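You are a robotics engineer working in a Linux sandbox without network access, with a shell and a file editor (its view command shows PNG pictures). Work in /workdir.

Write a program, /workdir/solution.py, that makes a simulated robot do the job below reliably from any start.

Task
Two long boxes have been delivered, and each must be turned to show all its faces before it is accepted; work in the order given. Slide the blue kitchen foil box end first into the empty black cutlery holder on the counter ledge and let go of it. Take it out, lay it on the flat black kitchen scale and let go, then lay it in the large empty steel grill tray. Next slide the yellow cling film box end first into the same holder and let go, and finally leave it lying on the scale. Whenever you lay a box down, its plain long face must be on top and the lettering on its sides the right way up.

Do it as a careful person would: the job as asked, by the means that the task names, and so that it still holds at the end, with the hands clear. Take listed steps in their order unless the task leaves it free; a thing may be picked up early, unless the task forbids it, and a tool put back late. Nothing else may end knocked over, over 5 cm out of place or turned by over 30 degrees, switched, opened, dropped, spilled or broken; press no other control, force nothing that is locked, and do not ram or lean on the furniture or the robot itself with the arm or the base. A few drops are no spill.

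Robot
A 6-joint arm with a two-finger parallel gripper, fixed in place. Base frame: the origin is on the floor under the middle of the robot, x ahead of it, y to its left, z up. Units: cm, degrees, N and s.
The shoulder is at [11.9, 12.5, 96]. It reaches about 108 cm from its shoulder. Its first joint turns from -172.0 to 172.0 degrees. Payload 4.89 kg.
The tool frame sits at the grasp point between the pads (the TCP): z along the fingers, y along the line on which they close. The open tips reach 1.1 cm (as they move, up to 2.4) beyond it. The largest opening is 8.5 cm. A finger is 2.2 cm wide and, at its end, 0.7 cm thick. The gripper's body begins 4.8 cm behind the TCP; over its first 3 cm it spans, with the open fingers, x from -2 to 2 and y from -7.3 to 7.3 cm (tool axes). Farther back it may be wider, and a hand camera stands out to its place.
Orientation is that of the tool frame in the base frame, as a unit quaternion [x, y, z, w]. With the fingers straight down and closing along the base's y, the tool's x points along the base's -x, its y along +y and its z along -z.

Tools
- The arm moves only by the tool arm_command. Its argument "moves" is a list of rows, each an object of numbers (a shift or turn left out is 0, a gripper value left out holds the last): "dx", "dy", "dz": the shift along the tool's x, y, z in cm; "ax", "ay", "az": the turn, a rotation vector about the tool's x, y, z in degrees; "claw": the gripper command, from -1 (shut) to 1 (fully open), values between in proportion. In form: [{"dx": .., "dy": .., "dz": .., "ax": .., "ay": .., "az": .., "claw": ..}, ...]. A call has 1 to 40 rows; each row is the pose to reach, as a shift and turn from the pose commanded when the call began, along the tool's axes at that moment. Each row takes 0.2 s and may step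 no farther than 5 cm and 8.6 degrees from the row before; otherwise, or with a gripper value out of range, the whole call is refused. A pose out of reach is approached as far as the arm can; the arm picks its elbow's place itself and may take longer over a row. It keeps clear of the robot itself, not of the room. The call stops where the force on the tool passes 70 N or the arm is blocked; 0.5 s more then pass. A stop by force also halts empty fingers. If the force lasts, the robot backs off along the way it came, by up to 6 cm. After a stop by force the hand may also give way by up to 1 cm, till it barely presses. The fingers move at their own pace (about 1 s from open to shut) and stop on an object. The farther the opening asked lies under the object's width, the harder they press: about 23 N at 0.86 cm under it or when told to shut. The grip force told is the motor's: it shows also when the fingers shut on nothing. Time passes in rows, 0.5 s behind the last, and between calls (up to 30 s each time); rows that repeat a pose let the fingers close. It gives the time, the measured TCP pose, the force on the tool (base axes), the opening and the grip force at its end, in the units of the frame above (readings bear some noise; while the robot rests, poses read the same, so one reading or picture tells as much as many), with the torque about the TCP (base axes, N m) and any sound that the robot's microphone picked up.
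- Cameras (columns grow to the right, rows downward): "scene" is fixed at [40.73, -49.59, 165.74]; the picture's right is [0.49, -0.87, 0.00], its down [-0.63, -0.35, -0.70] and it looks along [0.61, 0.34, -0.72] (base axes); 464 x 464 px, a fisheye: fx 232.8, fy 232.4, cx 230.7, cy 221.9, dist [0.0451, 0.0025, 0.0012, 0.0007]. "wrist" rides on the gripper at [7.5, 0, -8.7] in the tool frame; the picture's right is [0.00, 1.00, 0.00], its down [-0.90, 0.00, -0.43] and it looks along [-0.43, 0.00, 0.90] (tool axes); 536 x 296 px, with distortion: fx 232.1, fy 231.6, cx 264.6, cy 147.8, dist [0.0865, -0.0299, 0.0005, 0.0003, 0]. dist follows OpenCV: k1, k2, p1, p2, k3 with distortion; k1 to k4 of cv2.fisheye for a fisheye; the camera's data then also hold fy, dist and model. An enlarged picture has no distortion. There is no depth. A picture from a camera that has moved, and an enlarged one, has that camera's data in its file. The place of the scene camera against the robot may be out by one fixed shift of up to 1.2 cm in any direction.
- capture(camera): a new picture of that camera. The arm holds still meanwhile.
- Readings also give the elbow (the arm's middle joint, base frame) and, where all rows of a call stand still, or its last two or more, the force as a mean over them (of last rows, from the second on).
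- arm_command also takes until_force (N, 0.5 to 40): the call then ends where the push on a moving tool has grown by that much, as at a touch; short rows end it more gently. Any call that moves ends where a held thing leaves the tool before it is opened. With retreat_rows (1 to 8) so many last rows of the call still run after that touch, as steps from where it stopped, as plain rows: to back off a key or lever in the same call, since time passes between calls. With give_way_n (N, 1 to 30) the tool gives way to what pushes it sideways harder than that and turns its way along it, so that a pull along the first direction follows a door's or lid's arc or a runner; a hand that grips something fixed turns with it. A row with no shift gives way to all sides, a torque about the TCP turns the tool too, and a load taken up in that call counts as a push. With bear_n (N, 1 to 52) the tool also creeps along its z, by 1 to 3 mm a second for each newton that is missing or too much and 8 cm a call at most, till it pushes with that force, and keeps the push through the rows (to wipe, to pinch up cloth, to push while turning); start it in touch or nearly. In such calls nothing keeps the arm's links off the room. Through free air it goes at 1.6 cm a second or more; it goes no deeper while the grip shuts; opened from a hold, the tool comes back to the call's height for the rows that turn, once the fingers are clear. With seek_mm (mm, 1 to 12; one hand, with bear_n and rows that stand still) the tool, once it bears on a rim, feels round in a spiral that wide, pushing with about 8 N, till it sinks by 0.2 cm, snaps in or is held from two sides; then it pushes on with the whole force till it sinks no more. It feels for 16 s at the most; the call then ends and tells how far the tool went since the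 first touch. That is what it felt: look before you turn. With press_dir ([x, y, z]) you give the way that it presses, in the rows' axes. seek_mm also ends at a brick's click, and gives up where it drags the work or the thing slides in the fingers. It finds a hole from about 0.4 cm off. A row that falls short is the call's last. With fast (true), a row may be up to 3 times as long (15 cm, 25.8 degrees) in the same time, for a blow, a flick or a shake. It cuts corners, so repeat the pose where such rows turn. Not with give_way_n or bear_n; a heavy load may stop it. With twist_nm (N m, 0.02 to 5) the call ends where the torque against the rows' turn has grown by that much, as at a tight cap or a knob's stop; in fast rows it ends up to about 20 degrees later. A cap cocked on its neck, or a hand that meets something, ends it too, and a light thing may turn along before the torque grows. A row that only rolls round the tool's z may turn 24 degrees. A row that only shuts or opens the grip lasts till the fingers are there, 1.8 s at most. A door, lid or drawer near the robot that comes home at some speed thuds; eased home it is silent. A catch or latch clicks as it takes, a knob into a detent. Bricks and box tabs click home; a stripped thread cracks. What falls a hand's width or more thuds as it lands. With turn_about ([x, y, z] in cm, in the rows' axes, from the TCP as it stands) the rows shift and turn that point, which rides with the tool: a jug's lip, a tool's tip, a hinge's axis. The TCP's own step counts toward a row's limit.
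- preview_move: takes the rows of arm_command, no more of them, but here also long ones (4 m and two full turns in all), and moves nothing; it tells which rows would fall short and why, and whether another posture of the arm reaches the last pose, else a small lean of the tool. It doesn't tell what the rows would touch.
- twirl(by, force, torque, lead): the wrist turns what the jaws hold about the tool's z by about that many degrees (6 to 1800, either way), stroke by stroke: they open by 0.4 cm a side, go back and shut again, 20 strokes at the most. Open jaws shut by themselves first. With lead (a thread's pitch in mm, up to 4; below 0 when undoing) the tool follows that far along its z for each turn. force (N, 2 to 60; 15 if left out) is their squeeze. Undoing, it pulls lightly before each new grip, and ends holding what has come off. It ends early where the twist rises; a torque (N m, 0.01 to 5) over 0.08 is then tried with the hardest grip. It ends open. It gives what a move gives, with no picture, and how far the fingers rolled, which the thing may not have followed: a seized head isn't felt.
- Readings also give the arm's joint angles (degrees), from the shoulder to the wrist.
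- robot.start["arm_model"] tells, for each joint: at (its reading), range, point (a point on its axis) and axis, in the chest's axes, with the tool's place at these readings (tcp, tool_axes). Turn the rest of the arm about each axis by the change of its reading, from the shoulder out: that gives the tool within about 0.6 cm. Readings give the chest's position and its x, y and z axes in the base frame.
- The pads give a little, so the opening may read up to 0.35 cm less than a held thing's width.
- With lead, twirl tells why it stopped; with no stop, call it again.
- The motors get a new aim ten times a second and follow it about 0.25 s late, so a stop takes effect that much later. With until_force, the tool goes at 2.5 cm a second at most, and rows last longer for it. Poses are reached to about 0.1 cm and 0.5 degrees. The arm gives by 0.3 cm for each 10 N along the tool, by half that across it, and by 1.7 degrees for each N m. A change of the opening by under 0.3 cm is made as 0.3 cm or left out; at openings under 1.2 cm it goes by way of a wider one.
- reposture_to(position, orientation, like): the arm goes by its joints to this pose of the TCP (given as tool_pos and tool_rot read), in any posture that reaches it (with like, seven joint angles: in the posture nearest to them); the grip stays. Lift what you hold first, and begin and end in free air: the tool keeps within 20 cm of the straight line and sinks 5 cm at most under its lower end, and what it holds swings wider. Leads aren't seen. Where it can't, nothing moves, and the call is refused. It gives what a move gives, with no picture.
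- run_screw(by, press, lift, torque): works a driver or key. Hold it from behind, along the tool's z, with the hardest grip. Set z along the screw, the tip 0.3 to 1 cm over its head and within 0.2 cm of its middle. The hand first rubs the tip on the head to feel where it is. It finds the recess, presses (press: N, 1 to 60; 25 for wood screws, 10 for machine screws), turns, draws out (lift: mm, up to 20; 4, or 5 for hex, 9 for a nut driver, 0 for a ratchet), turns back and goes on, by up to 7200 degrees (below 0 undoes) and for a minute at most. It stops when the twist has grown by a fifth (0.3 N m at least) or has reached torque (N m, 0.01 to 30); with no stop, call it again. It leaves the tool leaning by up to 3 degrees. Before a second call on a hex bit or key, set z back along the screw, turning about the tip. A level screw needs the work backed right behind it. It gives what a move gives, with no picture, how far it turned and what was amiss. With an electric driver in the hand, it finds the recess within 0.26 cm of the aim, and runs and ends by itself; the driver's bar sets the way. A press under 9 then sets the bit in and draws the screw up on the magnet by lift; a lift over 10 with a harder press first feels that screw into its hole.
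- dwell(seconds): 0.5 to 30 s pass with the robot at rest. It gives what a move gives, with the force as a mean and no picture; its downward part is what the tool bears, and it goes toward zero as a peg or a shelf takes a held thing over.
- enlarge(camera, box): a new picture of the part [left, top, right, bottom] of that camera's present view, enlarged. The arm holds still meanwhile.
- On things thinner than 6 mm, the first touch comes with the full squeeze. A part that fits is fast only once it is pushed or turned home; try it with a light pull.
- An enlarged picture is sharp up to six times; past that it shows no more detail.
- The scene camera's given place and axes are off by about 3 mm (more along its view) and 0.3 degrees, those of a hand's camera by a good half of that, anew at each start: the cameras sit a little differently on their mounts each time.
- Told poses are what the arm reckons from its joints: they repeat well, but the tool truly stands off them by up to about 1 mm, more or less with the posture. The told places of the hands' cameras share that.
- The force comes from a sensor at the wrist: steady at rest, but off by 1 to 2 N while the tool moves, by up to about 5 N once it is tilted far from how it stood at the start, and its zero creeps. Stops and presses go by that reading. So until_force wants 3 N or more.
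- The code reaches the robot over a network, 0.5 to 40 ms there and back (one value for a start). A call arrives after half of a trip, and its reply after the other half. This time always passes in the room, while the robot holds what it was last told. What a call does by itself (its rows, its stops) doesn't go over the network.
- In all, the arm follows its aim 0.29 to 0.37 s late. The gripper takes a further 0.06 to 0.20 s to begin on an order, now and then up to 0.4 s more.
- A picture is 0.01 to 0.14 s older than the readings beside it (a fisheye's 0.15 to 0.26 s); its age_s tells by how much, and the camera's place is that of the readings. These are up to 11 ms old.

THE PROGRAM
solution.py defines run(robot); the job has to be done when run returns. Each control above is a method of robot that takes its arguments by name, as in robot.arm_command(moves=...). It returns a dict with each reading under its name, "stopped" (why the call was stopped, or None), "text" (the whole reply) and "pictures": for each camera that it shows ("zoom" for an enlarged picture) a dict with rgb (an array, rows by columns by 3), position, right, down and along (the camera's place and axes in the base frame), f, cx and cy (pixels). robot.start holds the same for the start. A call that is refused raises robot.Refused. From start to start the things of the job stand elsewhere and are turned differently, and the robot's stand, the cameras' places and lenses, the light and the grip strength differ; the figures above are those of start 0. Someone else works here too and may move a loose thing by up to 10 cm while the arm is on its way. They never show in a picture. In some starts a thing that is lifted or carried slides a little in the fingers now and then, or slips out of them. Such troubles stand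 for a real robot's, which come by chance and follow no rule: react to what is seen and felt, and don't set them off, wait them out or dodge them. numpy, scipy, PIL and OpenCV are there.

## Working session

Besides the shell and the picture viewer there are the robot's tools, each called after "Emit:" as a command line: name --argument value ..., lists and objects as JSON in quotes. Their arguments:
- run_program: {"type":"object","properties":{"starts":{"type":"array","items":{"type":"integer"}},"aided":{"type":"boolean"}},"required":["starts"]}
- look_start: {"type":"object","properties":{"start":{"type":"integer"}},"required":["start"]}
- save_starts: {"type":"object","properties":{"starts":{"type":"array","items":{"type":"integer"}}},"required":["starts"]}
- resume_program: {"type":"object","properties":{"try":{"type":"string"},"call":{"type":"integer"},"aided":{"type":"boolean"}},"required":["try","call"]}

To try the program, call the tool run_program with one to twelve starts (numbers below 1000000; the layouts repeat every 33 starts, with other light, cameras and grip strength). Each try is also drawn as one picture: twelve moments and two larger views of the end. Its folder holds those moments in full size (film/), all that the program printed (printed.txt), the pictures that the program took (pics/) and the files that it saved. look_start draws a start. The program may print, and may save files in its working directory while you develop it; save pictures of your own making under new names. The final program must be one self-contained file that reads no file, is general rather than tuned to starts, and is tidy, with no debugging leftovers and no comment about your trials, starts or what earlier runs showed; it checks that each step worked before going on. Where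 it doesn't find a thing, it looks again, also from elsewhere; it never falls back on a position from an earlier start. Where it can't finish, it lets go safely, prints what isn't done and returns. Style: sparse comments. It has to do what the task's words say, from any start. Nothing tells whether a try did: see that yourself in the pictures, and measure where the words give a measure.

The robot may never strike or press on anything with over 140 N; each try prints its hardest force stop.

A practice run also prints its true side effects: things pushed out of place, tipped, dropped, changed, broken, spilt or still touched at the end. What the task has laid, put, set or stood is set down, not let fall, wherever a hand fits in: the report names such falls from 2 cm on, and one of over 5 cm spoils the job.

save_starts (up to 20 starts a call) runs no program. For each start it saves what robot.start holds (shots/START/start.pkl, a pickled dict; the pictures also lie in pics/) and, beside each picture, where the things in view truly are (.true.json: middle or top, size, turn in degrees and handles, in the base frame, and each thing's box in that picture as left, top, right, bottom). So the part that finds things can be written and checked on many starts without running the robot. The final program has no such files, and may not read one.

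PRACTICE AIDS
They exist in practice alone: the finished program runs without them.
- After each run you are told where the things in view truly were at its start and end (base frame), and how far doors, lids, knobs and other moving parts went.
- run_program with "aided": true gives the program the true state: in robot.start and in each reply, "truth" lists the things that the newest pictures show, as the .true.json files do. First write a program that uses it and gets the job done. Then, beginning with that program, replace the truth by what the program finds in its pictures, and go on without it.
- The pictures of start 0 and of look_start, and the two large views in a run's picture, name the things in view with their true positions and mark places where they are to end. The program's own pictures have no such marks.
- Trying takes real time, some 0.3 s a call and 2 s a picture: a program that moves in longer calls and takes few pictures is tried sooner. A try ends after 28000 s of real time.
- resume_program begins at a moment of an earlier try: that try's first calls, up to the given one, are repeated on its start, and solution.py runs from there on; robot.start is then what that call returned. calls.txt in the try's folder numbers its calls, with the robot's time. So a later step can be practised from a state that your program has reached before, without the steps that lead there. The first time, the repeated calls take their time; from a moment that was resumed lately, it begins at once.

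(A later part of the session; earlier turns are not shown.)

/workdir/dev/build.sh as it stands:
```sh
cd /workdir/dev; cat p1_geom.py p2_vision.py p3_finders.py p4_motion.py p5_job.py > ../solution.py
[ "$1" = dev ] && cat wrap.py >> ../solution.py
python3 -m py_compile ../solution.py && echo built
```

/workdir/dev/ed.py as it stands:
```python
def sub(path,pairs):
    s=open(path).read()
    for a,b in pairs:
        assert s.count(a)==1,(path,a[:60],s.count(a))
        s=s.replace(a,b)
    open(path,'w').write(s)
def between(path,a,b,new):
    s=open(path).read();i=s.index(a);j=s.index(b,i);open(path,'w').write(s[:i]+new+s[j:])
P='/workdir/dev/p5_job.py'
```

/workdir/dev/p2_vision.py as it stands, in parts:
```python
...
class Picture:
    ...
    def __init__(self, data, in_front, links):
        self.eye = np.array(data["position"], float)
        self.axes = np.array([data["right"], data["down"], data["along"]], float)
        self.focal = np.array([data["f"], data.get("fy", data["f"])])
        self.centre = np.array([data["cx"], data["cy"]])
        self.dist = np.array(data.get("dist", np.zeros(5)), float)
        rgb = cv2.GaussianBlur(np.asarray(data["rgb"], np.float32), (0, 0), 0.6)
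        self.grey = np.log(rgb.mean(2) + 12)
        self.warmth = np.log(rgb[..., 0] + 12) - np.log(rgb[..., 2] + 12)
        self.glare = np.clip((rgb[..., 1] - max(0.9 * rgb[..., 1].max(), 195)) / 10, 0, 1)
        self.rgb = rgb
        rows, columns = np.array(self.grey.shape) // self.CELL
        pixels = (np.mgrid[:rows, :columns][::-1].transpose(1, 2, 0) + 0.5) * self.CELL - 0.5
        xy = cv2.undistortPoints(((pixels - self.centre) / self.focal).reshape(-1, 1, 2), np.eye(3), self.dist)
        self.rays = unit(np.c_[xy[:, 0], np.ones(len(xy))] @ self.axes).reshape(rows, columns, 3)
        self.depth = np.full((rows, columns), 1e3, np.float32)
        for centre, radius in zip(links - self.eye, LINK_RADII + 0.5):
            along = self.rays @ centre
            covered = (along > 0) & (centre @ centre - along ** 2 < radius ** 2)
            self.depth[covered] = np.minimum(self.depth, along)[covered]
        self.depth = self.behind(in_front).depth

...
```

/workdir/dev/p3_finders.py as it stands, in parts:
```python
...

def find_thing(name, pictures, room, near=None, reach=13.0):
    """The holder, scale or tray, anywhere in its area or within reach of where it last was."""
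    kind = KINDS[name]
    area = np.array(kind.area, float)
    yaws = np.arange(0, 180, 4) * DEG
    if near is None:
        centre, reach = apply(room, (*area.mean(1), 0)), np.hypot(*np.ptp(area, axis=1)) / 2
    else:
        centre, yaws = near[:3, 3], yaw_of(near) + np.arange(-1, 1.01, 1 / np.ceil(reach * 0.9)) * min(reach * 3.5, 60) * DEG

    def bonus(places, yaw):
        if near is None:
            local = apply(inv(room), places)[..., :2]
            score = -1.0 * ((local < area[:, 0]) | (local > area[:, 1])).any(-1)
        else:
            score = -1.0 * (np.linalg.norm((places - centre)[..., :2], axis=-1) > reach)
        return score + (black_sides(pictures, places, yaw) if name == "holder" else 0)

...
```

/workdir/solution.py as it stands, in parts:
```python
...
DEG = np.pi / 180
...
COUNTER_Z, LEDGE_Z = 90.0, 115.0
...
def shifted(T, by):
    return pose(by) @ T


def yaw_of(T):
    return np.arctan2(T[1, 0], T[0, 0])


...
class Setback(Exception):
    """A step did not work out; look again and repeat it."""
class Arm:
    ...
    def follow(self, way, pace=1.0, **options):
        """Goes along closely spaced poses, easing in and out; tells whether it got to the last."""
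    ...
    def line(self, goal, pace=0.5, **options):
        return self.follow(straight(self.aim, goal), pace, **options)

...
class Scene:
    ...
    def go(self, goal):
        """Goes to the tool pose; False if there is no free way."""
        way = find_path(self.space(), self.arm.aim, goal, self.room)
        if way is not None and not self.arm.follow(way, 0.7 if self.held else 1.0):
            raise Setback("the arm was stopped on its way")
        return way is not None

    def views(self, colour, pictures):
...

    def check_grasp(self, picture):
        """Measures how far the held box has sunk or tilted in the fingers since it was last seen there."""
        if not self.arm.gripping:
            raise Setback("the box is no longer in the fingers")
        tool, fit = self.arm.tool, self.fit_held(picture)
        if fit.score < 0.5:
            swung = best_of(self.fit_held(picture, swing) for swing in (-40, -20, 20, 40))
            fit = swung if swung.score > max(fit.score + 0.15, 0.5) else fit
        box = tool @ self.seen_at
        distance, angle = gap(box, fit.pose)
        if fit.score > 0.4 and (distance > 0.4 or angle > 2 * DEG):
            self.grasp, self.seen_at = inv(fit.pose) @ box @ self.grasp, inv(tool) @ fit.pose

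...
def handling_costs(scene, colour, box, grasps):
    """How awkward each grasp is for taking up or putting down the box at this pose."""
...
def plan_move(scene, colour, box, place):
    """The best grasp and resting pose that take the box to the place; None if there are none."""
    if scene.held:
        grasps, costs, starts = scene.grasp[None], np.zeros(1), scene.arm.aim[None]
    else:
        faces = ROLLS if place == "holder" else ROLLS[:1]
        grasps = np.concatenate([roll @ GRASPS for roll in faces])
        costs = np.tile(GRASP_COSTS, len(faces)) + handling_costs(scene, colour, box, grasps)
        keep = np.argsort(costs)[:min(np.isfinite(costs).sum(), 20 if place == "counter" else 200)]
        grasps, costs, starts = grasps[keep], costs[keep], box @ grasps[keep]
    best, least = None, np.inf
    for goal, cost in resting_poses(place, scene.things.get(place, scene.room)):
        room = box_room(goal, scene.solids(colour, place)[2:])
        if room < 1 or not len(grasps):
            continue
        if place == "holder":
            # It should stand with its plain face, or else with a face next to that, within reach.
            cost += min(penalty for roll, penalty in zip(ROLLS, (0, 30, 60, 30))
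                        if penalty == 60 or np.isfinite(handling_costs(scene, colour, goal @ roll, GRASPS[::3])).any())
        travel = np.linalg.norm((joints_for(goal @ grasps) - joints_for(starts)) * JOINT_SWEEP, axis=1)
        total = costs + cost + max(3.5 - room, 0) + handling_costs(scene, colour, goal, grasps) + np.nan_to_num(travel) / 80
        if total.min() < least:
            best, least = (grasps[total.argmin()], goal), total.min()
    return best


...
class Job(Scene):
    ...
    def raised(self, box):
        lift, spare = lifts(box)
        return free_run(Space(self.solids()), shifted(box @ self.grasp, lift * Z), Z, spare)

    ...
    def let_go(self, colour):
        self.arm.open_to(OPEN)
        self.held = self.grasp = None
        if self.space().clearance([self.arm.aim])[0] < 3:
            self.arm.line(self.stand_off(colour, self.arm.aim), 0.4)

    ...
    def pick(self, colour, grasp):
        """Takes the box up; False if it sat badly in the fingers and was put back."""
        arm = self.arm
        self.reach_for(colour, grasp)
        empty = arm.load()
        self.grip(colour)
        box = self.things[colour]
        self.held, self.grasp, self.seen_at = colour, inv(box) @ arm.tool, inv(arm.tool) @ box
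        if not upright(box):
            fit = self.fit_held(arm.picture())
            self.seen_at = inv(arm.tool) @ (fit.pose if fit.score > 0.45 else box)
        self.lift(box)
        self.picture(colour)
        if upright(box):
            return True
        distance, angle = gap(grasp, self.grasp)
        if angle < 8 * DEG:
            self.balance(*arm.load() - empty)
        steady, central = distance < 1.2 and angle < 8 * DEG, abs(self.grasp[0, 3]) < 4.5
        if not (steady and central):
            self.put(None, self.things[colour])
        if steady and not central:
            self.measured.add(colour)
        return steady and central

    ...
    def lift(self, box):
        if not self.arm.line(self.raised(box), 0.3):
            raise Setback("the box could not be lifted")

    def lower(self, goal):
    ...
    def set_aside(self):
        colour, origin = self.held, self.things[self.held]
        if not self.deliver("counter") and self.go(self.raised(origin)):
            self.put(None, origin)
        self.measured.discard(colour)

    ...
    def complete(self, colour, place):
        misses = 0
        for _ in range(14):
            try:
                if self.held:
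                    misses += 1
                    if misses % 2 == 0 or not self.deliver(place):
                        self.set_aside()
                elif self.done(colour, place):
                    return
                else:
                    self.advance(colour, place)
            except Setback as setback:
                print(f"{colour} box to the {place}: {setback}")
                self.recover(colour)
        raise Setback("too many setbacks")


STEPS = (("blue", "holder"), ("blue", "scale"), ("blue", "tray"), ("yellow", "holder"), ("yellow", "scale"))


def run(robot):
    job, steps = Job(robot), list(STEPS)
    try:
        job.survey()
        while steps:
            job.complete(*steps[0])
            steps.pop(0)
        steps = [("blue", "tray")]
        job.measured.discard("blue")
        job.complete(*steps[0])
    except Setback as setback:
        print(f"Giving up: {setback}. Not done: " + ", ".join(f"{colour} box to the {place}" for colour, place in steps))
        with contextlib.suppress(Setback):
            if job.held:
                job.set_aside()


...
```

Emit:
run_program --starts '[116,134,138,142,143,144,145,159,160,161,162,163]' --aided true

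```text
start 116: the program ran to its end; ended at 471 s after 217 calls; force stops 0; side effects: none; picture: runs/018_start116/film.png
truly, at the start (base frame, cm): kitchen foil box middle [36.4, 6.4, 93.0], turned 89.0 degrees; cutlery holder middle [83.5, 10.3, 122.5], turned 89.0 degrees; kitchen scale pan top [44.0, -29.5, 91.8], turned 179.0 degrees; grill tray middle [60.9, -67.7, 91.2], turned -108.0 degrees; cling film box middle [56.4, 18.8, 93.0], turned 42.0 degrees
truly, at the end (base frame, cm): kitchen foil box middle [55.1, -65.7, 93.4], turned 72.0 degrees; grill tray middle [60.9, -67.7, 91.2], turned -108.0 degrees
truly, parts that move: kitchen scale tare button slides from 0 (shut) to 2 (open) mm: -0 at the start, -0 to -0 on the way, -0 at the end; top wrapping bench drawer slides from 0 (shut) to 352 (open) mm: 0 at the start, 0 to 0 on the way, 0 at the end; right pizza warmer door slides from 0 (shut) to 350 (open) mm: 0 at the start, 0 to 0 on the way, 0 at the end

start 134: the program ran to its end; ended at 593 s after 290 calls; force stops 0; side effects: none; picture: runs/018_start134/film.png
truly, at the start (base frame, cm): kitchen foil box middle [36.3, -17.1, 93.0], turned 44.0 degrees; cutlery holder middle [69.8, -41.7, 122.5], turned -142.0 degrees; kitchen scale pan top [15.9, -47.6, 91.8], turned 134.0 degrees; grill tray middle [7.6, -79.4, 91.2], turned 151.0 degrees; cling film box middle [51.2, -33.8, 93.0], turned -41.0 degrees
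truly, at the end (base frame, cm): kitchen foil box middle [8.1, -78.7, 93.4], turned 123.0 degrees; cutlery holder middle [69.8, -41.7, 122.5], turned -142.0 degrees; grill tray middle [7.6, -79.4, 91.2], turned 151.0 degrees; cling film box middle [15.3, -46.7, 94.8], turned -46.0 degrees; kitchen scale middle [17.2, -46.4, 90.9], turned 134.0 degrees; dinner plate middle [38.5, -83.1, 115.8], turned -77.0 degrees; dinner plate middle [38.5, -83.1, 116.7], turned 16.0 degrees; dinner plate middle [38.6, -83.1, 117.6], turned -180.0 degrees; dinner plate middle [38.6, -83.1, 118.6], turned 172.0 degrees; dinner plate middle [38.5, -83.1, 119.5], turned -131.0 degrees; dinner plate middle [38.5, -83.2, 120.4], turned -106.0 degrees; dinner plate middle [56.3, -66.2, 115.8], turned -100.0 degrees; dinner plate middle [56.2, -66.1, 117.7], turned 176.0 degrees; dinner plate middle [56.2, -66.2, 118.6], turned 177.0 degrees; dinner plate middle [56.3, -66.2, 119.5], turned -152.0 degrees; dinner plate middle [56.2, -66.2, 120.4], turned 82.0 degrees
truly, parts that move: kitchen scale tare button slides from 0 (shut) to 2 (open) mm: -0 at the start, -0 to -0 on the way, -0 at the end; top wrapping bench drawer slides from 0 (shut) to 352 (open) mm: 0 at the start, 0 to 0 on the way, 0 at the end; right pizza warmer door slides from 0 (shut) to 350 (open) mm: 0 at the start, 0 to 0 on the way, 0 at the end
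yellow box to the holder: the box could not be lifted

start 138: the program ran to its end; ended at 488 s after 225 calls; force stops 0; side effects: none; picture: runs/018_start138/film.png
truly, at the start (base frame, cm): kitchen foil box middle [41.9, -18.1, 93.0], turned 50.0 degrees; cutlery holder middle [72.1, -41.1, 122.5], turned -63.0 degrees; kitchen scale pan top [24.9, -50.6, 91.8], turned 140.0 degrees; grill tray middle [11.1, -77.1, 91.2], turned -53.0 degrees; cling film box middle [52.8, -41.7, 93.0], turned -60.0 degrees; right pizza warmer door middle [66.1, 15.5, 85.3], slid to 0.0 (shut 0.0, open 35.0); cash till cash key middle [92.1, 27.3, 126.4], slid to -0.0 (shut 0.0, open 0.3); chicken pizza slice middle [83.7, 4.8, 98.1], turned 50.0 degrees; cash till tea key middle [95.1, 24.7, 126.4], slid to -0.0 (shut 0.0, open 0.3)
truly, at the end (base frame, cm): kitchen foil box middle [11.0, -77.0, 93.4], turned -79.0 degrees; cutlery holder middle [72.1, -41.1, 122.5], turned -63.0 degrees; grill tray middle [11.1, -77.1, 91.2], turned -53.0 degrees; cling film box middle [24.7, -50.4, 94.8], turned 139.0 degrees; dinner plate middle [43.9, -84.6, 115.8], turned -71.0 degrees; dinner plate middle [44.0, -84.6, 116.7], turned 22.0 degrees; kitchen scale middle [26.1, -49.3, 90.9], turned 140.0 degrees
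truly, parts that move: right pizza warmer door slides from 0 (shut) to 350 (open) mm: 0 at the start, 0 to 0 on the way, 0 at the end; cash till cash key slides from 0 (shut) to 3 (open) mm: -0 at the start, -0 to -0 on the way, -0 at the end; cash till tea key slides from 0 (shut) to 3 (open) mm: -0 at the start, -0 to -0 on the way, -0 at the end; kitchen scale tare button slides from 0 (shut) to 2 (open) mm: -0 at the start, -0 to -0 on the way, -0 at the end; top wrapping bench drawer slides from 0 (shut) to 352 (open) mm: 0 at the start, 0 to 0 on the way, 0 at the end

start 142: the program ran to its end; ended at 592 s after 288 calls; force stops 0; side effects: none; picture: runs/018_start142/film.png
truly, at the start (base frame, cm): kitchen foil box middle [35.4, 9.3, 93.0], turned 78.0 degrees; cutlery holder middle [84.2, 9.7, 122.5], turned 92.0 degrees; kitchen scale pan top [46.7, -34.6, 91.8], turned -178.0 degrees; grill tray middle [48.4, -62.8, 91.2], turned -177.0 degrees; cling film box middle [61.1, 6.1, 93.0], turned -179.0 degrees
truly, at the end (base frame, cm): kitchen foil box middle [48.6, -62.8, 93.4], turned 156.0 degrees; cutlery holder middle [84.2, 9.7, 122.5], turned 92.0 degrees; kitchen scale pan top [46.7, -34.6, 91.8], turned -178.0 degrees; grill tray middle [48.4, -62.8, 91.2], turned -177.0 degrees; cling film box middle [46.4, -34.5, 94.8], turned -179.0 degrees; order bar 22 key middle [12.8, -88.5, 93.8], slid to -0.0 (shut 0.0, open 0.3); kitchen scale middle [46.7, -32.8, 90.9], turned -178.0 degrees
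truly, parts that move: kitchen scale tare button slides from 0 (shut) to 2 (open) mm: -0 at the start, -0 to -0 on the way, -0 at the end; top wrapping bench drawer slides from 0 (shut) to 352 (open) mm: 0 at the start, 0 to 0 on the way, 0 at the end; right pizza warmer door slides from 0 (shut) to 350 (open) mm: 0 at the start, 0 to 0 on the way, 0 at the end; order bar 21 key slides from 0 (shut) to 3 (open) mm: -0 at the start, -0 to -0 on the way, -0 at the end; order bar 22 key slides from 0 (shut) to 3 (open) mm: -0 at the start, -0 to -0 on the way, -0 at the end
yellow box to the holder: the arm was stopped on its way

start 143: the program ran to its end; ended at 479 s after 233 calls; force stops 0; side effects: none; picture: runs/018_start143/film.png
truly, at the start (base frame, cm): kitchen foil box middle [37.5, 18.7, 93.0], turned 112.0 degrees; cutlery holder middle [68.7, 30.6, 122.5], turned 100.0 degrees; kitchen scale pan top [46.2, -15.3, 91.8], turned -175.0 degrees; grill tray middle [62.2, -62.4, 91.2], turned -9.0 degrees; cling film box middle [54.8, 20.0, 93.0], turned 102.0 degrees
truly, at the end (base frame, cm): kitchen foil box middle [62.1, -62.1, 93.4], turned 18.0 degrees; cutlery holder middle [68.7, 30.6, 122.5], turned 100.0 degrees; grill tray middle [62.2, -62.4, 91.2], turned -9.0 degrees; cling film box middle [45.4, -15.5, 94.8], turned 5.0 degrees; dinner plate middle [83.7, -25.4, 120.4], turned -55.0 degrees; dinner plate middle [83.6, -25.3, 119.5], turned -79.0 degrees; dinner plate middle [83.6, -25.2, 118.6], turned -137.0 degrees; dinner plate middle [83.7, -25.3, 117.6], turned -129.0 degrees; dinner plate middle [83.6, -25.3, 116.7], turned 67.0 degrees; dinner plate middle [83.6, -25.4, 115.8], turned -26.0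 degrees; kitchen scale middle [46.0, -13.5, 90.9], turned -175.0 degrees
truly, parts that move: kitchen scale tare button slides from 0 (shut) to 2 (open) mm: -0 at the start, -0 to -0 on the way, -0 at the end; top wrapping bench drawer slides from 0 (shut) to 352 (open) mm: 0 at the start, 0 to 0 on the way, 0 at the end; right pizza warmer door slides from 0 (shut) to 350 (open) mm: 0 at the start, 0 to 0 on the way, 0 at the end; order bar 21 key slides from 0 (shut) to 3 (open) mm: -0 at the start, -0 to -0 on the way, -0 at the end

start 144: the program ran to its end; ended at 520 s after 247 calls; force stops 0; side effects: none; picture: runs/018_start144/film.png
truly, at the start (base frame, cm): kitchen foil box middle [37.3, 18.0, 93.0], turned -90.0 degrees; cutlery holder middle [68.0, 28.2, 122.5], turned -83.0 degrees; kitchen scale pan top [46.1, -14.0, 91.8], turned -173.0 degrees; grill tray middle [64.0, -46.6, 91.2], turned -150.0 degrees; cling film box middle [60.8, 27.3, 93.0], turned -9.0 degrees
truly, at the end (base frame, cm): kitchen foil box middle [64.2, -46.1, 93.4], turned -178.0 degrees; cutlery holder middle [68.0, 28.2, 122.5], turned -83.0 degrees; grill tray middle [64.0, -46.6, 91.2], turned -150.0 degrees; cling film box middle [45.8, -13.9, 94.8], turned 7.0 degrees; dinner plate middle [84.0, -24.0, 120.4], turned -53.0 degrees; dinner plate middle [83.9, -23.9, 119.5], turned -78.0 degrees; dinner plate middle [84.0, -23.9, 117.6], turned -127.0 degrees; dinner plate middle [84.0, -23.9, 116.7], turned 69.0 degrees; dinner plate middle [84.0, -24.0, 115.8], turned -24.0 degrees; kitchen scale middle [45.9, -12.2, 90.9], turned -173.0 degrees
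truly, parts that move: kitchen scale tare button slides from 0 (shut) to 2 (open) mm: -0 at the start, -0 to -0 on the way, -0 at the end; top wrapping bench drawer slides from 0 (shut) to 352 (open) mm: 0 at the start, 0 to 0 on the way, 0 at the end; right pizza warmer door slides from 0 (shut) to 350 (open) mm: 0 at the start, 0 to 0 on the way, 0 at the end
blue box to the tray: there is no way to the tray

start 145: the program ran to its end; ended at 470 s after 222 calls; force stops 0; side effects: none; picture: runs/018_start145/film.png
truly, at the start (base frame, cm): kitchen foil box middle [38.2, -5.9, 93.0], turned 76.0 degrees; cutlery holder middle [78.8, 8.2, 122.5], turned 149.0 degrees; kitchen scale pan top [45.4, -40.1, 91.8], turned 175.0 degrees; grill tray middle [39.7, -78.6, 91.2], turned 8.0 degrees; cling film box middle [62.9, -3.4, 93.0], turned 117.0 degrees
truly, at the end (base frame, cm): kitchen foil box middle [39.7, -78.6, 93.4], turned -20.0 degrees; grill tray middle [39.7, -78.6, 91.2], turned 8.0 degrees; cling film box middle [44.9, -40.0, 94.8], turned -5.0 degrees; kitchen scale middle [45.6, -38.3, 90.9], turned 175.0 degrees
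truly, parts that move: order bar 21 key slides from 0 (shut) to 3 (open) mm: -0 at the start, -0 to -0 on the way, -0 at the end; order bar 22 key slides from 0 (shut) to 3 (open) mm: -0 at the start, -0 to -0 on the way, -0 at the end; order bar 23 key slides from 0 (shut) to 3 (open) mm: -0 at the start, -0 to -0 on the way, -0 at the end; kitchen scale tare button slides from 0 (shut) to 2 (open) mm: -0 at the start, -0 to -0 on the way, -0 at the end; top wrapping bench drawer slides from 0 (shut) to 352 (open) mm: 0 at the start, 0 to 0 on the way, 0 at the end; order bar 24 key slides from 0 (shut) to 3 (open) mm: -0 at the start, -0 to -0 on the way, -0 at the end

start 159: the program ran to its end; ended at 485 s after 232 calls; force stops 0; side effects: none; picture: runs/018_start159/film.png
truly, at the start (base frame, cm): kitchen foil box middle [55.8, 11.6, 93.0], turned 126.0 degrees; cutlery holder middle [84.7, 12.7, 122.5], turned 86.0 degrees; kitchen scale pan top [63.6, -29.3, 91.8], turned 179.0 degrees; grill tray middle [65.9, -72.1, 91.2], turned 5.0 degrees; cling film box middle [80.6, 7.0, 93.0], turned 68.0 degrees
truly, at the end (base frame, cm): kitchen foil box middle [65.8, -71.8, 93.4], turned 158.0 degrees; cutlery holder middle [84.7, 12.7, 122.5], turned 86.0 degrees; kitchen scale pan top [63.6, -29.3, 91.8], turned 179.0 degrees; grill tray middle [65.9, -72.1, 91.2], turned 5.0 degrees; cling film box middle [63.9, -29.4, 94.8], turned 179.0 degrees; order bar 21 key middle [22.7, -86.7, 93.8], slid to -0.0 (shut 0.0, open 0.3); order bar 22 key middle [17.5, -86.6, 93.8], slid to -0.0 (shut 0.0, open 0.3); order bar 23 key middle [12.3, -86.5, 93.8], slid to -0.0 (shut 0.0, open 0.3); order bar 24 key middle [7.1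, -86.4, 93.8], slid to -0.0 (shut 0.0, open 0.3)
truly, parts that move: order bar 21 key slides from 0 (shut) to 3 (open) mm: -0 at the start, -0 to -0 on the way, -0 at the end; order bar 22 key slides from 0 (shut) to 3 (open) mm: -0 at the start, -0 to -0 on the way, -0 at the end; order bar 23 key slides from 0 (shut) to 3 (open) mm: -0 at the start, -0 to -0 on the way, -0 at the end; kitchen scale tare button slides from 0 (shut) to 2 (open) mm: -0 at the start, -0 to -0 on the way, -0 at the end; top wrapping bench drawer slides from 0 (shut) to 352 (open) mm: 0 at the start, 0 to 0 on the way, 0 at the end; right pizza warmer door slides from 0 (shut) to 350 (open) mm: 0 at the start, 0 to 0 on the way, 0 at the end; order bar 24 key slides from 0 (shut) to 3 (open) mm: -0 at the start, -0 to -0 on the way, -0 at the end

start 160: the program ran to its end; ended at 586 s after 283 calls; force stops 0; side effects: none; picture: runs/018_start160/film.png
truly, at the start (base frame, cm): kitchen foil box middle [33.8, 8.3, 93.0], turned 92.0 degrees; cutlery holder middle [67.0, 23.8, 122.5], turned 74.0 degrees; kitchen scale pan top [42.9, -27.2, 91.8], turned -178.0 degrees; grill tray middle [61.9, -63.3, 91.2], turned -89.0 degrees; cling film box middle [58.6, 4.3, 93.0], turned 180.0 degrees
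truly, at the end (base frame, cm): kitchen foil box middle [56.1, -63.4, 93.4], turned 90.0 degrees; cutlery holder middle [67.0, 23.7, 122.5], turned 74.0 degrees; grill tray middle [61.9, -63.3, 91.2], turned -89.0 degrees; cling film box middle [42.0, -27.2, 94.8], turned 2.0 degrees; kitchen scale middle [42.8, -25.4, 90.9], turned -178.0 degrees; dinner plate middle [79.5, -30.0, 115.8], turned -29.0 degrees; dinner plate middle [79.5, -30.0, 116.7], turned 64.0 degrees; dinner plate middle [79.5, -30.0, 117.6], turned -132.0 degrees; dinner plate middle [79.5, -29.9, 118.6], turned -140.0 degrees; dinner plate middle [79.4, -30.0, 119.5], turned -82.0 degrees; dinner plate middle [79.5, -30.1, 120.4], turned -58.0 degrees; dinner plate middle [78.8, -5.5, 115.8], turned -52.0 degrees; dinner plate middle [78.7, -5.4, 116.7], turned 86.0 degrees; dinner plate middle [78.7, -5.5, 117.7], turned -136.0 degrees; dinner plate middle [78.7, -5.5, 118.6], turned -135.0 degrees; dinner plate middle [78.7, -5.5, 119.5], turned -104.0 degrees
truly, parts that move: kitchen scale tare button slides from 0 (shut) to 2 (open) mm: -0 at the start, -0 to -0 on the way, -0 at the end; top wrapping bench drawer slides from 0 (shut) to 352 (open) mm: 0 at the start, 0 to 0 on the way, 0 at the end
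yellow box to the scale: the fingers did not get a flat grip

start 161: the program ran to its end; ended at 444 s after 224 calls; force stops 0; side effects: none; picture: runs/018_start161/film.png
truly, at the start (base frame, cm): kitchen foil box middle [42.9, 10.2, 93.0], turned 84.0 degrees; cutlery holder middle [78.4, 23.3, 122.5], turned -84.0 degrees; kitchen scale pan top [47.2, -26.2, 91.8], turned 174.0 degrees; grill tray middle [58.6, -60.9, 91.2], turned 35.0 degrees; cling film box middle [64.1, 5.3, 93.0], turned -52.0 degrees
truly, at the end (base frame, cm): kitchen foil box middle [58.8, -60.9, 93.4], turned 8.0 degrees; cutlery holder middle [78.4, 23.3, 122.5], turned -84.0 degrees; kitchen scale pan top [47.2, -26.2, 91.8], turned 174.0 degrees; grill tray middle [58.6, -60.9, 91.2], turned 35.0 degrees; cling film box middle [47.2, -26.3, 94.8], turned 174.0 degrees; kitchen scale middle [47.4, -24.4, 90.9], turned 174.0 degrees; dinner plate middle [83.5, -29.8, 115.8], turned -37.0 degrees; dinner plate middle [83.5, -29.7, 116.7], turned 56.0 degrees; dinner plate middle [83.5, -29.7, 117.6], turned -140.0 degrees; dinner plate middle [83.5, -29.6, 118.6], turned -147.0 degrees; dinner plate middle [83.4, -29.7, 119.5], turned -90.0 degrees; dinner plate middle [83.5, -29.8, 120.4], turned -66.0 degrees
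truly, parts that move: order bar 21 key slides from 0 (shut) to 3 (open) mm: -0 at the start, -0 to -0 on the way, -0 at the end; kitchen scale tare button slides from 0 (shut) to 2 (open) mm: -0 at the start, -0 to -0 on the way, -0 at the end; top wrapping bench drawer slides from 0 (shut) to 352 (open) mm: 0 at the start, 0 to 0 on the way, 0 at the end

start 162: the program ran to its end; ended at 506 s after 240 calls; force stops 0; side effects: none; picture: runs/018_start162/film.png
truly, at the start (base frame, cm): kitchen foil box middle [38.5, 15.7, 93.0], turned 88.0 degrees; cutlery holder middle [72.0, 14.0, 122.5], turned 174.0 degrees; kitchen scale pan top [45.4, -20.3, 91.8], turned 178.0 degrees; grill tray middle [54.9, -57.2, 91.2], turned 16.0 degrees; cling film box middle [60.9, 9.4, 93.0], turned 172.0 degrees
truly, at the end (base frame, cm): kitchen foil box middle [55.4, -57.9, 93.4], turned -10.0 degrees; cutlery holder middle [72.0, 14.0, 122.5], turned 174.0 degrees; kitchen scale pan top [45.4, -20.3, 91.8], turned 178.0 degrees; grill tray middle [54.9, -57.2, 91.2], turned 16.0 degrees; cling film box middle [45.5, -20.4, 94.8], turned 177.0 degrees
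truly, parts that move: kitchen scale tare button slides from 0 (shut) to 2 (open) mm: -0 at the start, -0 to -0 on the way, -0 at the end; top wrapping bench drawer slides from 0 (shut) to 352 (open) mm: 0 at the start, 0 to 0 on the way, 0 at the end; right pizza warmer door slides from 0 (shut) to 350 (open) mm: 0 at the start, 0 to 0 on the way, 0 at the end

start 163: the program ran to its end; ended at 503 s after 235 calls; force stops 0; side effects: none; picture: runs/018_start163/film.png
truly, at the start (base frame, cm): kitchen foil box middle [39.2, 12.9, 93.0], turned -104.0 degrees; cutlery holder middle [82.8, 4.7, 122.5], turned 85.0 degrees; kitchen scale pan top [36.6, -28.7, 91.8], turned 175.0 degrees; grill tray middle [41.3, -62.5, 91.2], turned -124.0 degrees; cling film box middle [56.6, 7.0, 93.0], turned 86.0 degrees
truly, at the end (base frame, cm): kitchen foil box middle [41.3, -61.6, 93.4], turned -151.0 degrees; cutlery holder middle [82.8, 4.7, 122.5], turned 85.0 degrees; grill tray middle [41.3, -62.5, 91.2], turned -124.0 degrees; cling film box middle [36.8, -28.7, 94.8], turned -5.0 degrees; kitchen scale middle [36.8, -27.0, 90.9], turned 175.0 degrees; dinner plate middle [76.4, -40.5, 115.8], turned -36.0 degrees; dinner plate middle [76.4, -40.4, 116.7], turned 57.0 degrees; dinner plate middle [76.4, -40.4, 117.6], turned -138.0 degrees; dinner plate middle [76.4, -40.3, 118.6], turned -146.0 degrees; dinner plate middle [76.3, -40.4, 119.5], turned -89.0 degrees; dinner plate middle [76.4, -40.5, 120.4], turned -65.0 degrees
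truly, parts that move: kitchen scale tare button slides from 0 (shut) to 2 (open) mm: -0 at the start, -0 to -0 on the way, -0 at the end; top wrapping bench drawer slides from 0 (shut) to 352 (open) mm: 0 at the start, 0 to 0 on the way, 0 at the end; right pizza warmer door slides from 0 (shut) to 350 (open) mm: 0 at the start, 0 to 0 on the way, 0 at the end; order bar 21 key slides from 0 (shut) to 3 (open) mm: -0 at the start, -0 to -0 on the way, -0 at the end
```

```bash
cd /workdir; ls runs | tail -3; grep -B6 -A12 "no way to the tray" runs/018_start144/trace.txt | cut -c1-130 | head -24; echo; grep -B22 -A12 "flat grip" runs/018_start160/trace.txt | grep -v faces | cut -c1-130 | head -40; for s in 162 163 134; do echo $s; grep -B6 " put tray" runs/018_start$s/trace.txt | cut -c1-120| grep -v "lower\|find"; done
```

```text
018_start161
018_start162
018_start163
 picked blue off -1.0 depth 2.18 pitch -15.0 side -1 t=913
  in hand [132] off -1.0 depth 2.20 pitch -15.0 side -1 err -0.06 -0.01 -0.06 yaw -0.1 tilt 22/5.2
   find tray [132] s0.47 v0.27 err 0.40 0.19 0.05 yaw -0.5 tilt 0/0.0
  in hand [134] off -1.0 depth 2.20 pitch -15.0 side -1 err -0.07 -0.10 0.02 yaw 0.0 tilt 28/-8.1
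   find tray [132, 134] s0.53 v0.54 err 0.40 0.19 0.05 yaw -0.5 tilt 0/0.0
  located tray err 0.30 0.29 0.05 yaw -0.5 tilt 0/0.0
  !! put there is no way to the tray
  in hand [136] off -1.0 depth 2.20 pitch -15.0 side -1 err -0.07 -0.00 -0.03 yaw 0.2 tilt 27/-8.0
   find tray [136] s0.44 v0.28 err 0.40 0.21 0.05 yaw 0.3 tilt 0/0.0
  in hand [138] off -1.0 depth 2.20 pitch -15.0 side -1 err -0.06 -0.04 -0.05 yaw 0.6 tilt 22/5.2
   find tray [136, 138] s0.53 v0.55 err 0.40 0.22 0.05 yaw -0.2 tilt 0/0.0
  located tray err 0.30 0.29 0.05 yaw -0.5 tilt 0/0.0
  in hand [140] off -1.0 depth 2.20 pitch -15.0 side -1 err -0.12 -0.04 0.04 yaw 0.3 tilt 0/-0.0
     [143] [63.09, -46.17, 94.21] [0.2, -0.1, -1.4] 5.64 18.1 stopped in row 17: the force on the tool changed by as much as was a
  lower True 0.01
  in hand [144] off -1.0 depth 2.20 pitch -15.0 side -1 err -0.10 -0.05 0.01 yaw 0.7 tilt 0/-0.0
 put tray yaw -27
   find blue [149] s0.66 v1.00 err -0.16 -0.16 0.00 yaw -0.2 tilt 0/0.0
   find blue [149, 151] s0.73 v1.96 err -0.17 0.11 0.00 yaw 0.7 tilt 0/0.0

  grip 5.30 5.87 24.3
  in hand [196] off -0.9 depth 1.79 pitch -25.4 side -1 err 0.16 -0.05 0.04 yaw 0.6 tilt 1/0.3
  balance [-0.38 -0.24 -5.58] com [2.07 0.78] err 0.16 -0.05 0.04 yaw 0.6 tilt 1/0.3
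 picked yellow off -1.0 depth 1.85 pitch -25.0 side -1 t=1450
  in hand [203] off -0.9 depth 1.79 pitch -25.4 side -1 err 0.14 -0.01 -0.01 yaw 0.6 tilt 23/-4.6
   find holder [203] s0.42 v0.36 err 5.10 5.51 0.00 yaw -33.8 tilt 0/0.0
  located holder err -0.07 -0.26 0.00 yaw -0.5 tilt 0/0.0
  in hand [205] off -0.9 depth 1.79 pitch -25.4 side -1 err -0.25 0.05 0.17 yaw -35.5 tilt 90/-89.8
     [209] [65.97, 23.98, 133.58] [1.5, 2.1, -3.6] 5.83 23.3 stopped in row 16: the force on the tool changed by as much as was as
  lower True 0.27
 put holder yaw -90
   find yellow [214] s0.82 v0.67 err 0.03 -0.57 -0.51 yaw -51.1 tilt 90/-87.7
   find yellow [214, 216] s0.77 v1.27 err 0.00 -0.41 -0.68 yaw -73.0 tilt 90/-90.0
  located yellow err 0.00 -0.41 -0.68 yaw -73.0 tilt 90/-90.0
   find holder [218] s0.68 v0.79 err -0.17 -0.06 0.00 yaw -0.5 tilt 0/0.0
  located holder err -0.07 -0.26 0.00 yaw -0.5 tilt 0/0.0
DONE yellow holder [218]
   find yellow [220] s0.62 v0.54 err 0.00 -0.38 -0.73 yaw -73.0 tilt 90/-90.0
  recheck err 0.00 -0.41 -0.68 yaw -73.0 tilt 90/-90.0
   find yellow [222] s0.66 v0.27 err 0.00 -0.43 -0.73 yaw -73.0 tilt 90/-90.0
  recheck err 0.00 -0.41 -0.68 yaw -73.0 tilt 90/-90.0
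  !! grip the fingers did not get a flat grip
  !! pick the fingers did not get a flat grip
   find yellow [240] s0.88 v0.58 err 0.00 -0.05 0.63 yaw 16.0 tilt 90/-90.0
   find yellow [240, 242] s0.78 v1.18 err 0.00 0.08 0.05 yaw 16.0 tilt 90/-90.0
  located yellow err 0.00 0.08 0.05 yaw 16.0 tilt 90/-90.0
   find yellow [244] s0.72 v0.54 err 0.00 -0.07 -0.03 yaw 16.0 tilt 90/-90.0
  recheck err 0.00 0.08 0.05 yaw 16.0 tilt 90/-90.0
   find yellow [246] s0.67 v0.27 err 0.00 -0.02 0.08 yaw 16.0 tilt 90/-90.0
  recheck err 0.00 0.08 0.05 yaw 16.0 tilt 90/-90.0
  grip 5.49 5.98 23.4
  in hand [260] off -1.0 depth 2.22 pitch -15.4 side 1 err 0.02 -0.03 0.07 yaw -58.6 tilt 90/-89.8
 picked yellow off -1.0 depth 2.18 pitch -15.0 side 1 t=1856
  in hand [262] off -1.1 depth 1.15 pitch -17.4 side 1 err -0.91 0.16 0.04 yaw -0.7 tilt 38/-0.7
162
  located tray err 0.00 -0.59 0.05 yaw 1.0 tilt 0/0.0
  in hand [134] off 0.0 depth 2.30 pitch -4.9 side -1 err -0.19 0.06 0.00 yaw -0.1 tilt 0/0.3
     [137] [55.14, -57.82, 94.07] [0.1, -1.4, -2.7] 5.75 17.5 stopped in row 17: the force on the tool changed by as muc
  in hand [138] off 0.0 depth 2.30 pitch -4.9 side -1 err -0.29 0.04 -0.03 yaw 0.0 tilt 0/-0.1
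 put tray yaw -27
163
  located tray err 0.69 0.46 0.05 yaw 0.5 tilt 0/0.0
  in hand [131] off -0.0 depth 2.08 pitch 19.9 side -1 err -0.03 -0.04 0.05 yaw -0.1 tilt 0/0.0
     [134] [41.28, -61.61, 94.35] [0.6, -0.3, -3.0] 5.87 22.4 stopped in row 17: the force on the tool changed by as muc
  in hand [135] off -0.0 depth 2.08 pitch 19.9 side -1 err 0.01 -0.06 0.03 yaw 0.5 tilt 0/-0.1
 put tray yaw -27
134
  located tray err -0.11 -0.71 0.05 yaw -0.5 tilt 0/0.0
  in hand [173] off -0.0 depth 2.24 pitch 5.1 side 1 err 0.03 0.09 0.22 yaw 0.5 tilt 1/0.2
     [176] [8.15, -78.78, 94.42] [-0.1, 0.1, -3.1] 5.87 20.9 stopped in row 16: the force on the tool changed by as much
  in hand [177] off -0.0 depth 2.24 pitch 5.1 side 1 err -0.06 0.07 0.26 yaw 0.5 tilt 0/0.2
 put tray yaw -27
```

```bash
cd /workdir/dev; python3 - <<'E'
from ed import *
sub('/workdir/dev/p2_vision.py',[("        self.rgb = rgb\n","")])
sub(P,[('''        raise Setback("too many setbacks")
''','''        raise Setback("too many setbacks")

    def give_up(self):
        """Puts down a box that is still held, if need be on whatever is under it."""
        with contextlib.suppress(Setback):
            if self.held:
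                self.set_aside()
        with contextlib.suppress(Setback):
            if self.held and self.arm.gripping:
                self.arm.line(shifted(self.arm.aim, (COUNTER_Z - self.arm.aim[2, 3]) * Z), 0.12, until_force=5)
            if self.held:
                self.let_go(self.held)
'''),
('''        print(f"Giving up: {setback}. Not done: " + ", ".join(f"{colour} box to the {place}" for colour, place in steps))
        with contextlib.suppress(Setback):
            if job.held:
                job.set_aside()''','''        job.give_up()
        undone = ", ".join(f"{colour} box to the {place}" for colour, place in steps)
        print(f"Giving up: {setback}. Not done: {undone}")'''),
('''        if way is not None and not self.arm.follow(way, 0.7 if self.held else 1.0):
            raise Setback("the arm was stopped on its way")
''','''        if way is not None and not self.arm.follow(way, 0.7 if self.held else 1.0):
            self.check_grip()
            raise Setback("the arm was stopped on its way")
'''),
('''    def check_grasp(self, picture):
        """Measures how far the held box has sunk or tilted in the fingers since it was last seen there."""
        if not self.arm.gripping:
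            raise Setback("the box is no longer in the fingers")
''','''    def check_grip(self):
        if self.held and not self.arm.gripping:
            raise Setback("the box slipped out of the fingers")

    def check_grasp(self, picture):
        """Measures how far the held box has sunk or tilted in the fingers since it was last seen there."""
        self.check_grip()
'''),
('''        if not self.arm.line(self.raised(box), 0.3):
''','''        if not self.arm.line(self.raised(box), 0.3):
            self.check_grip()
'''),
('''        if not (steady and central):
''','''        if not (steady and central):
            print(f"the {colour} box sits badly in the fingers and is put back")
'''),
])
E
cd ..; bash dev/build.sh; python3 - <<'E'
import re,ast
s=open('/workdir/solution.py').read();t=ast.parse(s)
names=set()
for n in ast.walk(t):
    if isinstance(n,(ast.FunctionDef,ast.ClassDef)): names.add(n.name)
    if isinstance(n,ast.Name) and isinstance(n.ctx,ast.Store): names.add(n.id)
    if isinstance(n,ast.Attribute) and isinstance(n.ctx,ast.Store): names.add(n.attr)
    if isinstance(n,ast.arg): names.add(n.arg)
print([n for n in names if len(re.findall(r'\b%s\b'%n,s))<2])
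print(len(s.splitlines()),[ (i+1,len(l)) for i,l in enumerate(s.splitlines()) if len(l)>122])
print(re.findall(r'#.*',s)); print('open(' in s, 'pickle' in s, 'truth' in s)
E
sed -n '/^STEPS/,$p' solution.py
```

```text
built
['run']
1403 [(378, 125), (1097, 124)]
["# Extents from the counter's front corner at the pizza warmer: x into the counter, y to the left.", '# ---------------------------------------------------------------- geometry', "# ---------------------------------------------------------------- the arm's model", '# ---------------------------------------------------------------- pictures', '# ---------------------------------------------------------------- level edges: the room, scale, tray and holder', '# ---------------------------------------------------------------- the boxes', '# Glare and deep shade hide edges, and the rim of a shadow can pass for an end.', '# ---------------------------------------------------------------- keeping clear', '# ---------------------------------------------------------------- driving the arm', '# ---------------------------------------------------------------- grasps', '# ---------------------------------------------------------------- where a box can rest', '# The box is almost as long as the tray; it has the most play on the diagonal.', '# ---------------------------------------------------------------- what the robot knows of the room', '# What is needed only later is checked from close up now too, since it is in the way from the first move on.', '# ---------------------------------------------------------------- choosing grasps', '# It should stand with its plain face, or else with a face next to that, within reach.', '# ---------------------------------------------------------------- handling the boxes', '# The knuckles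 are on its edges, so it is nearer than was thought.', '# The high end is on the rim, so the box reaches farther that way than was thought.']
False False False
STEPS = (("blue", "holder"), ("blue", "scale"), ("blue", "tray"), ("yellow", "holder"), ("yellow", "scale"))


def run(robot):
    job, steps = Job(robot), list(STEPS)
    try:
        job.survey()
        while steps:
            job.complete(*steps[0])
            steps.pop(0)
        steps = [("blue", "tray")]
        job.measured.discard("blue")
        job.complete(*steps[0])
    except Setback as setback:
        job.give_up()
        undone = ", ".join(f"{colour} box to the {place}" for colour, place in steps)
        print(f"Giving up: {setback}. Not done: {undone}")
```

```bash
cd /workdir/dev; python3 - <<'E'
from ed import *
sub('/workdir/dev/p3_finders.py',[("""        centre, yaws = near[:3, 3], yaw_of(near) + np.arange(-1, 1.01, 1 / np.ceil(reach * 0.9)) * min(reach * 3.5, 60) * DEG
""","""        centre, reach, yaws = near[:3, 3], 13.0, yaw_of(near) + np.linspace(-45.5, 45.5, 25) * DEG
"""),("near=None, reach=13.0):","near=None):"),("anywhere in its area or within reach of where it last was","anywhere in its area or near where it last was")])
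sub(P,[("""        total = costs + cost + max(3.5 - room, 0) + handling_costs(scene, colour, goal, grasps) + np.nan_to_num(travel) / 80
""","""        total = costs + handling_costs(scene, colour, goal, grasps) + np.nan_to_num(travel) / 80
        total += cost + max(3.5 - room, 0)
""")])
E
cd ..; bash dev/build.sh; python3 -c "import solution"; md5sum solution.py; cp solution.py dev/final_v1.py
```

```text
built
5013ae1a46af7e475532c890e04e02d0  solution.py
```

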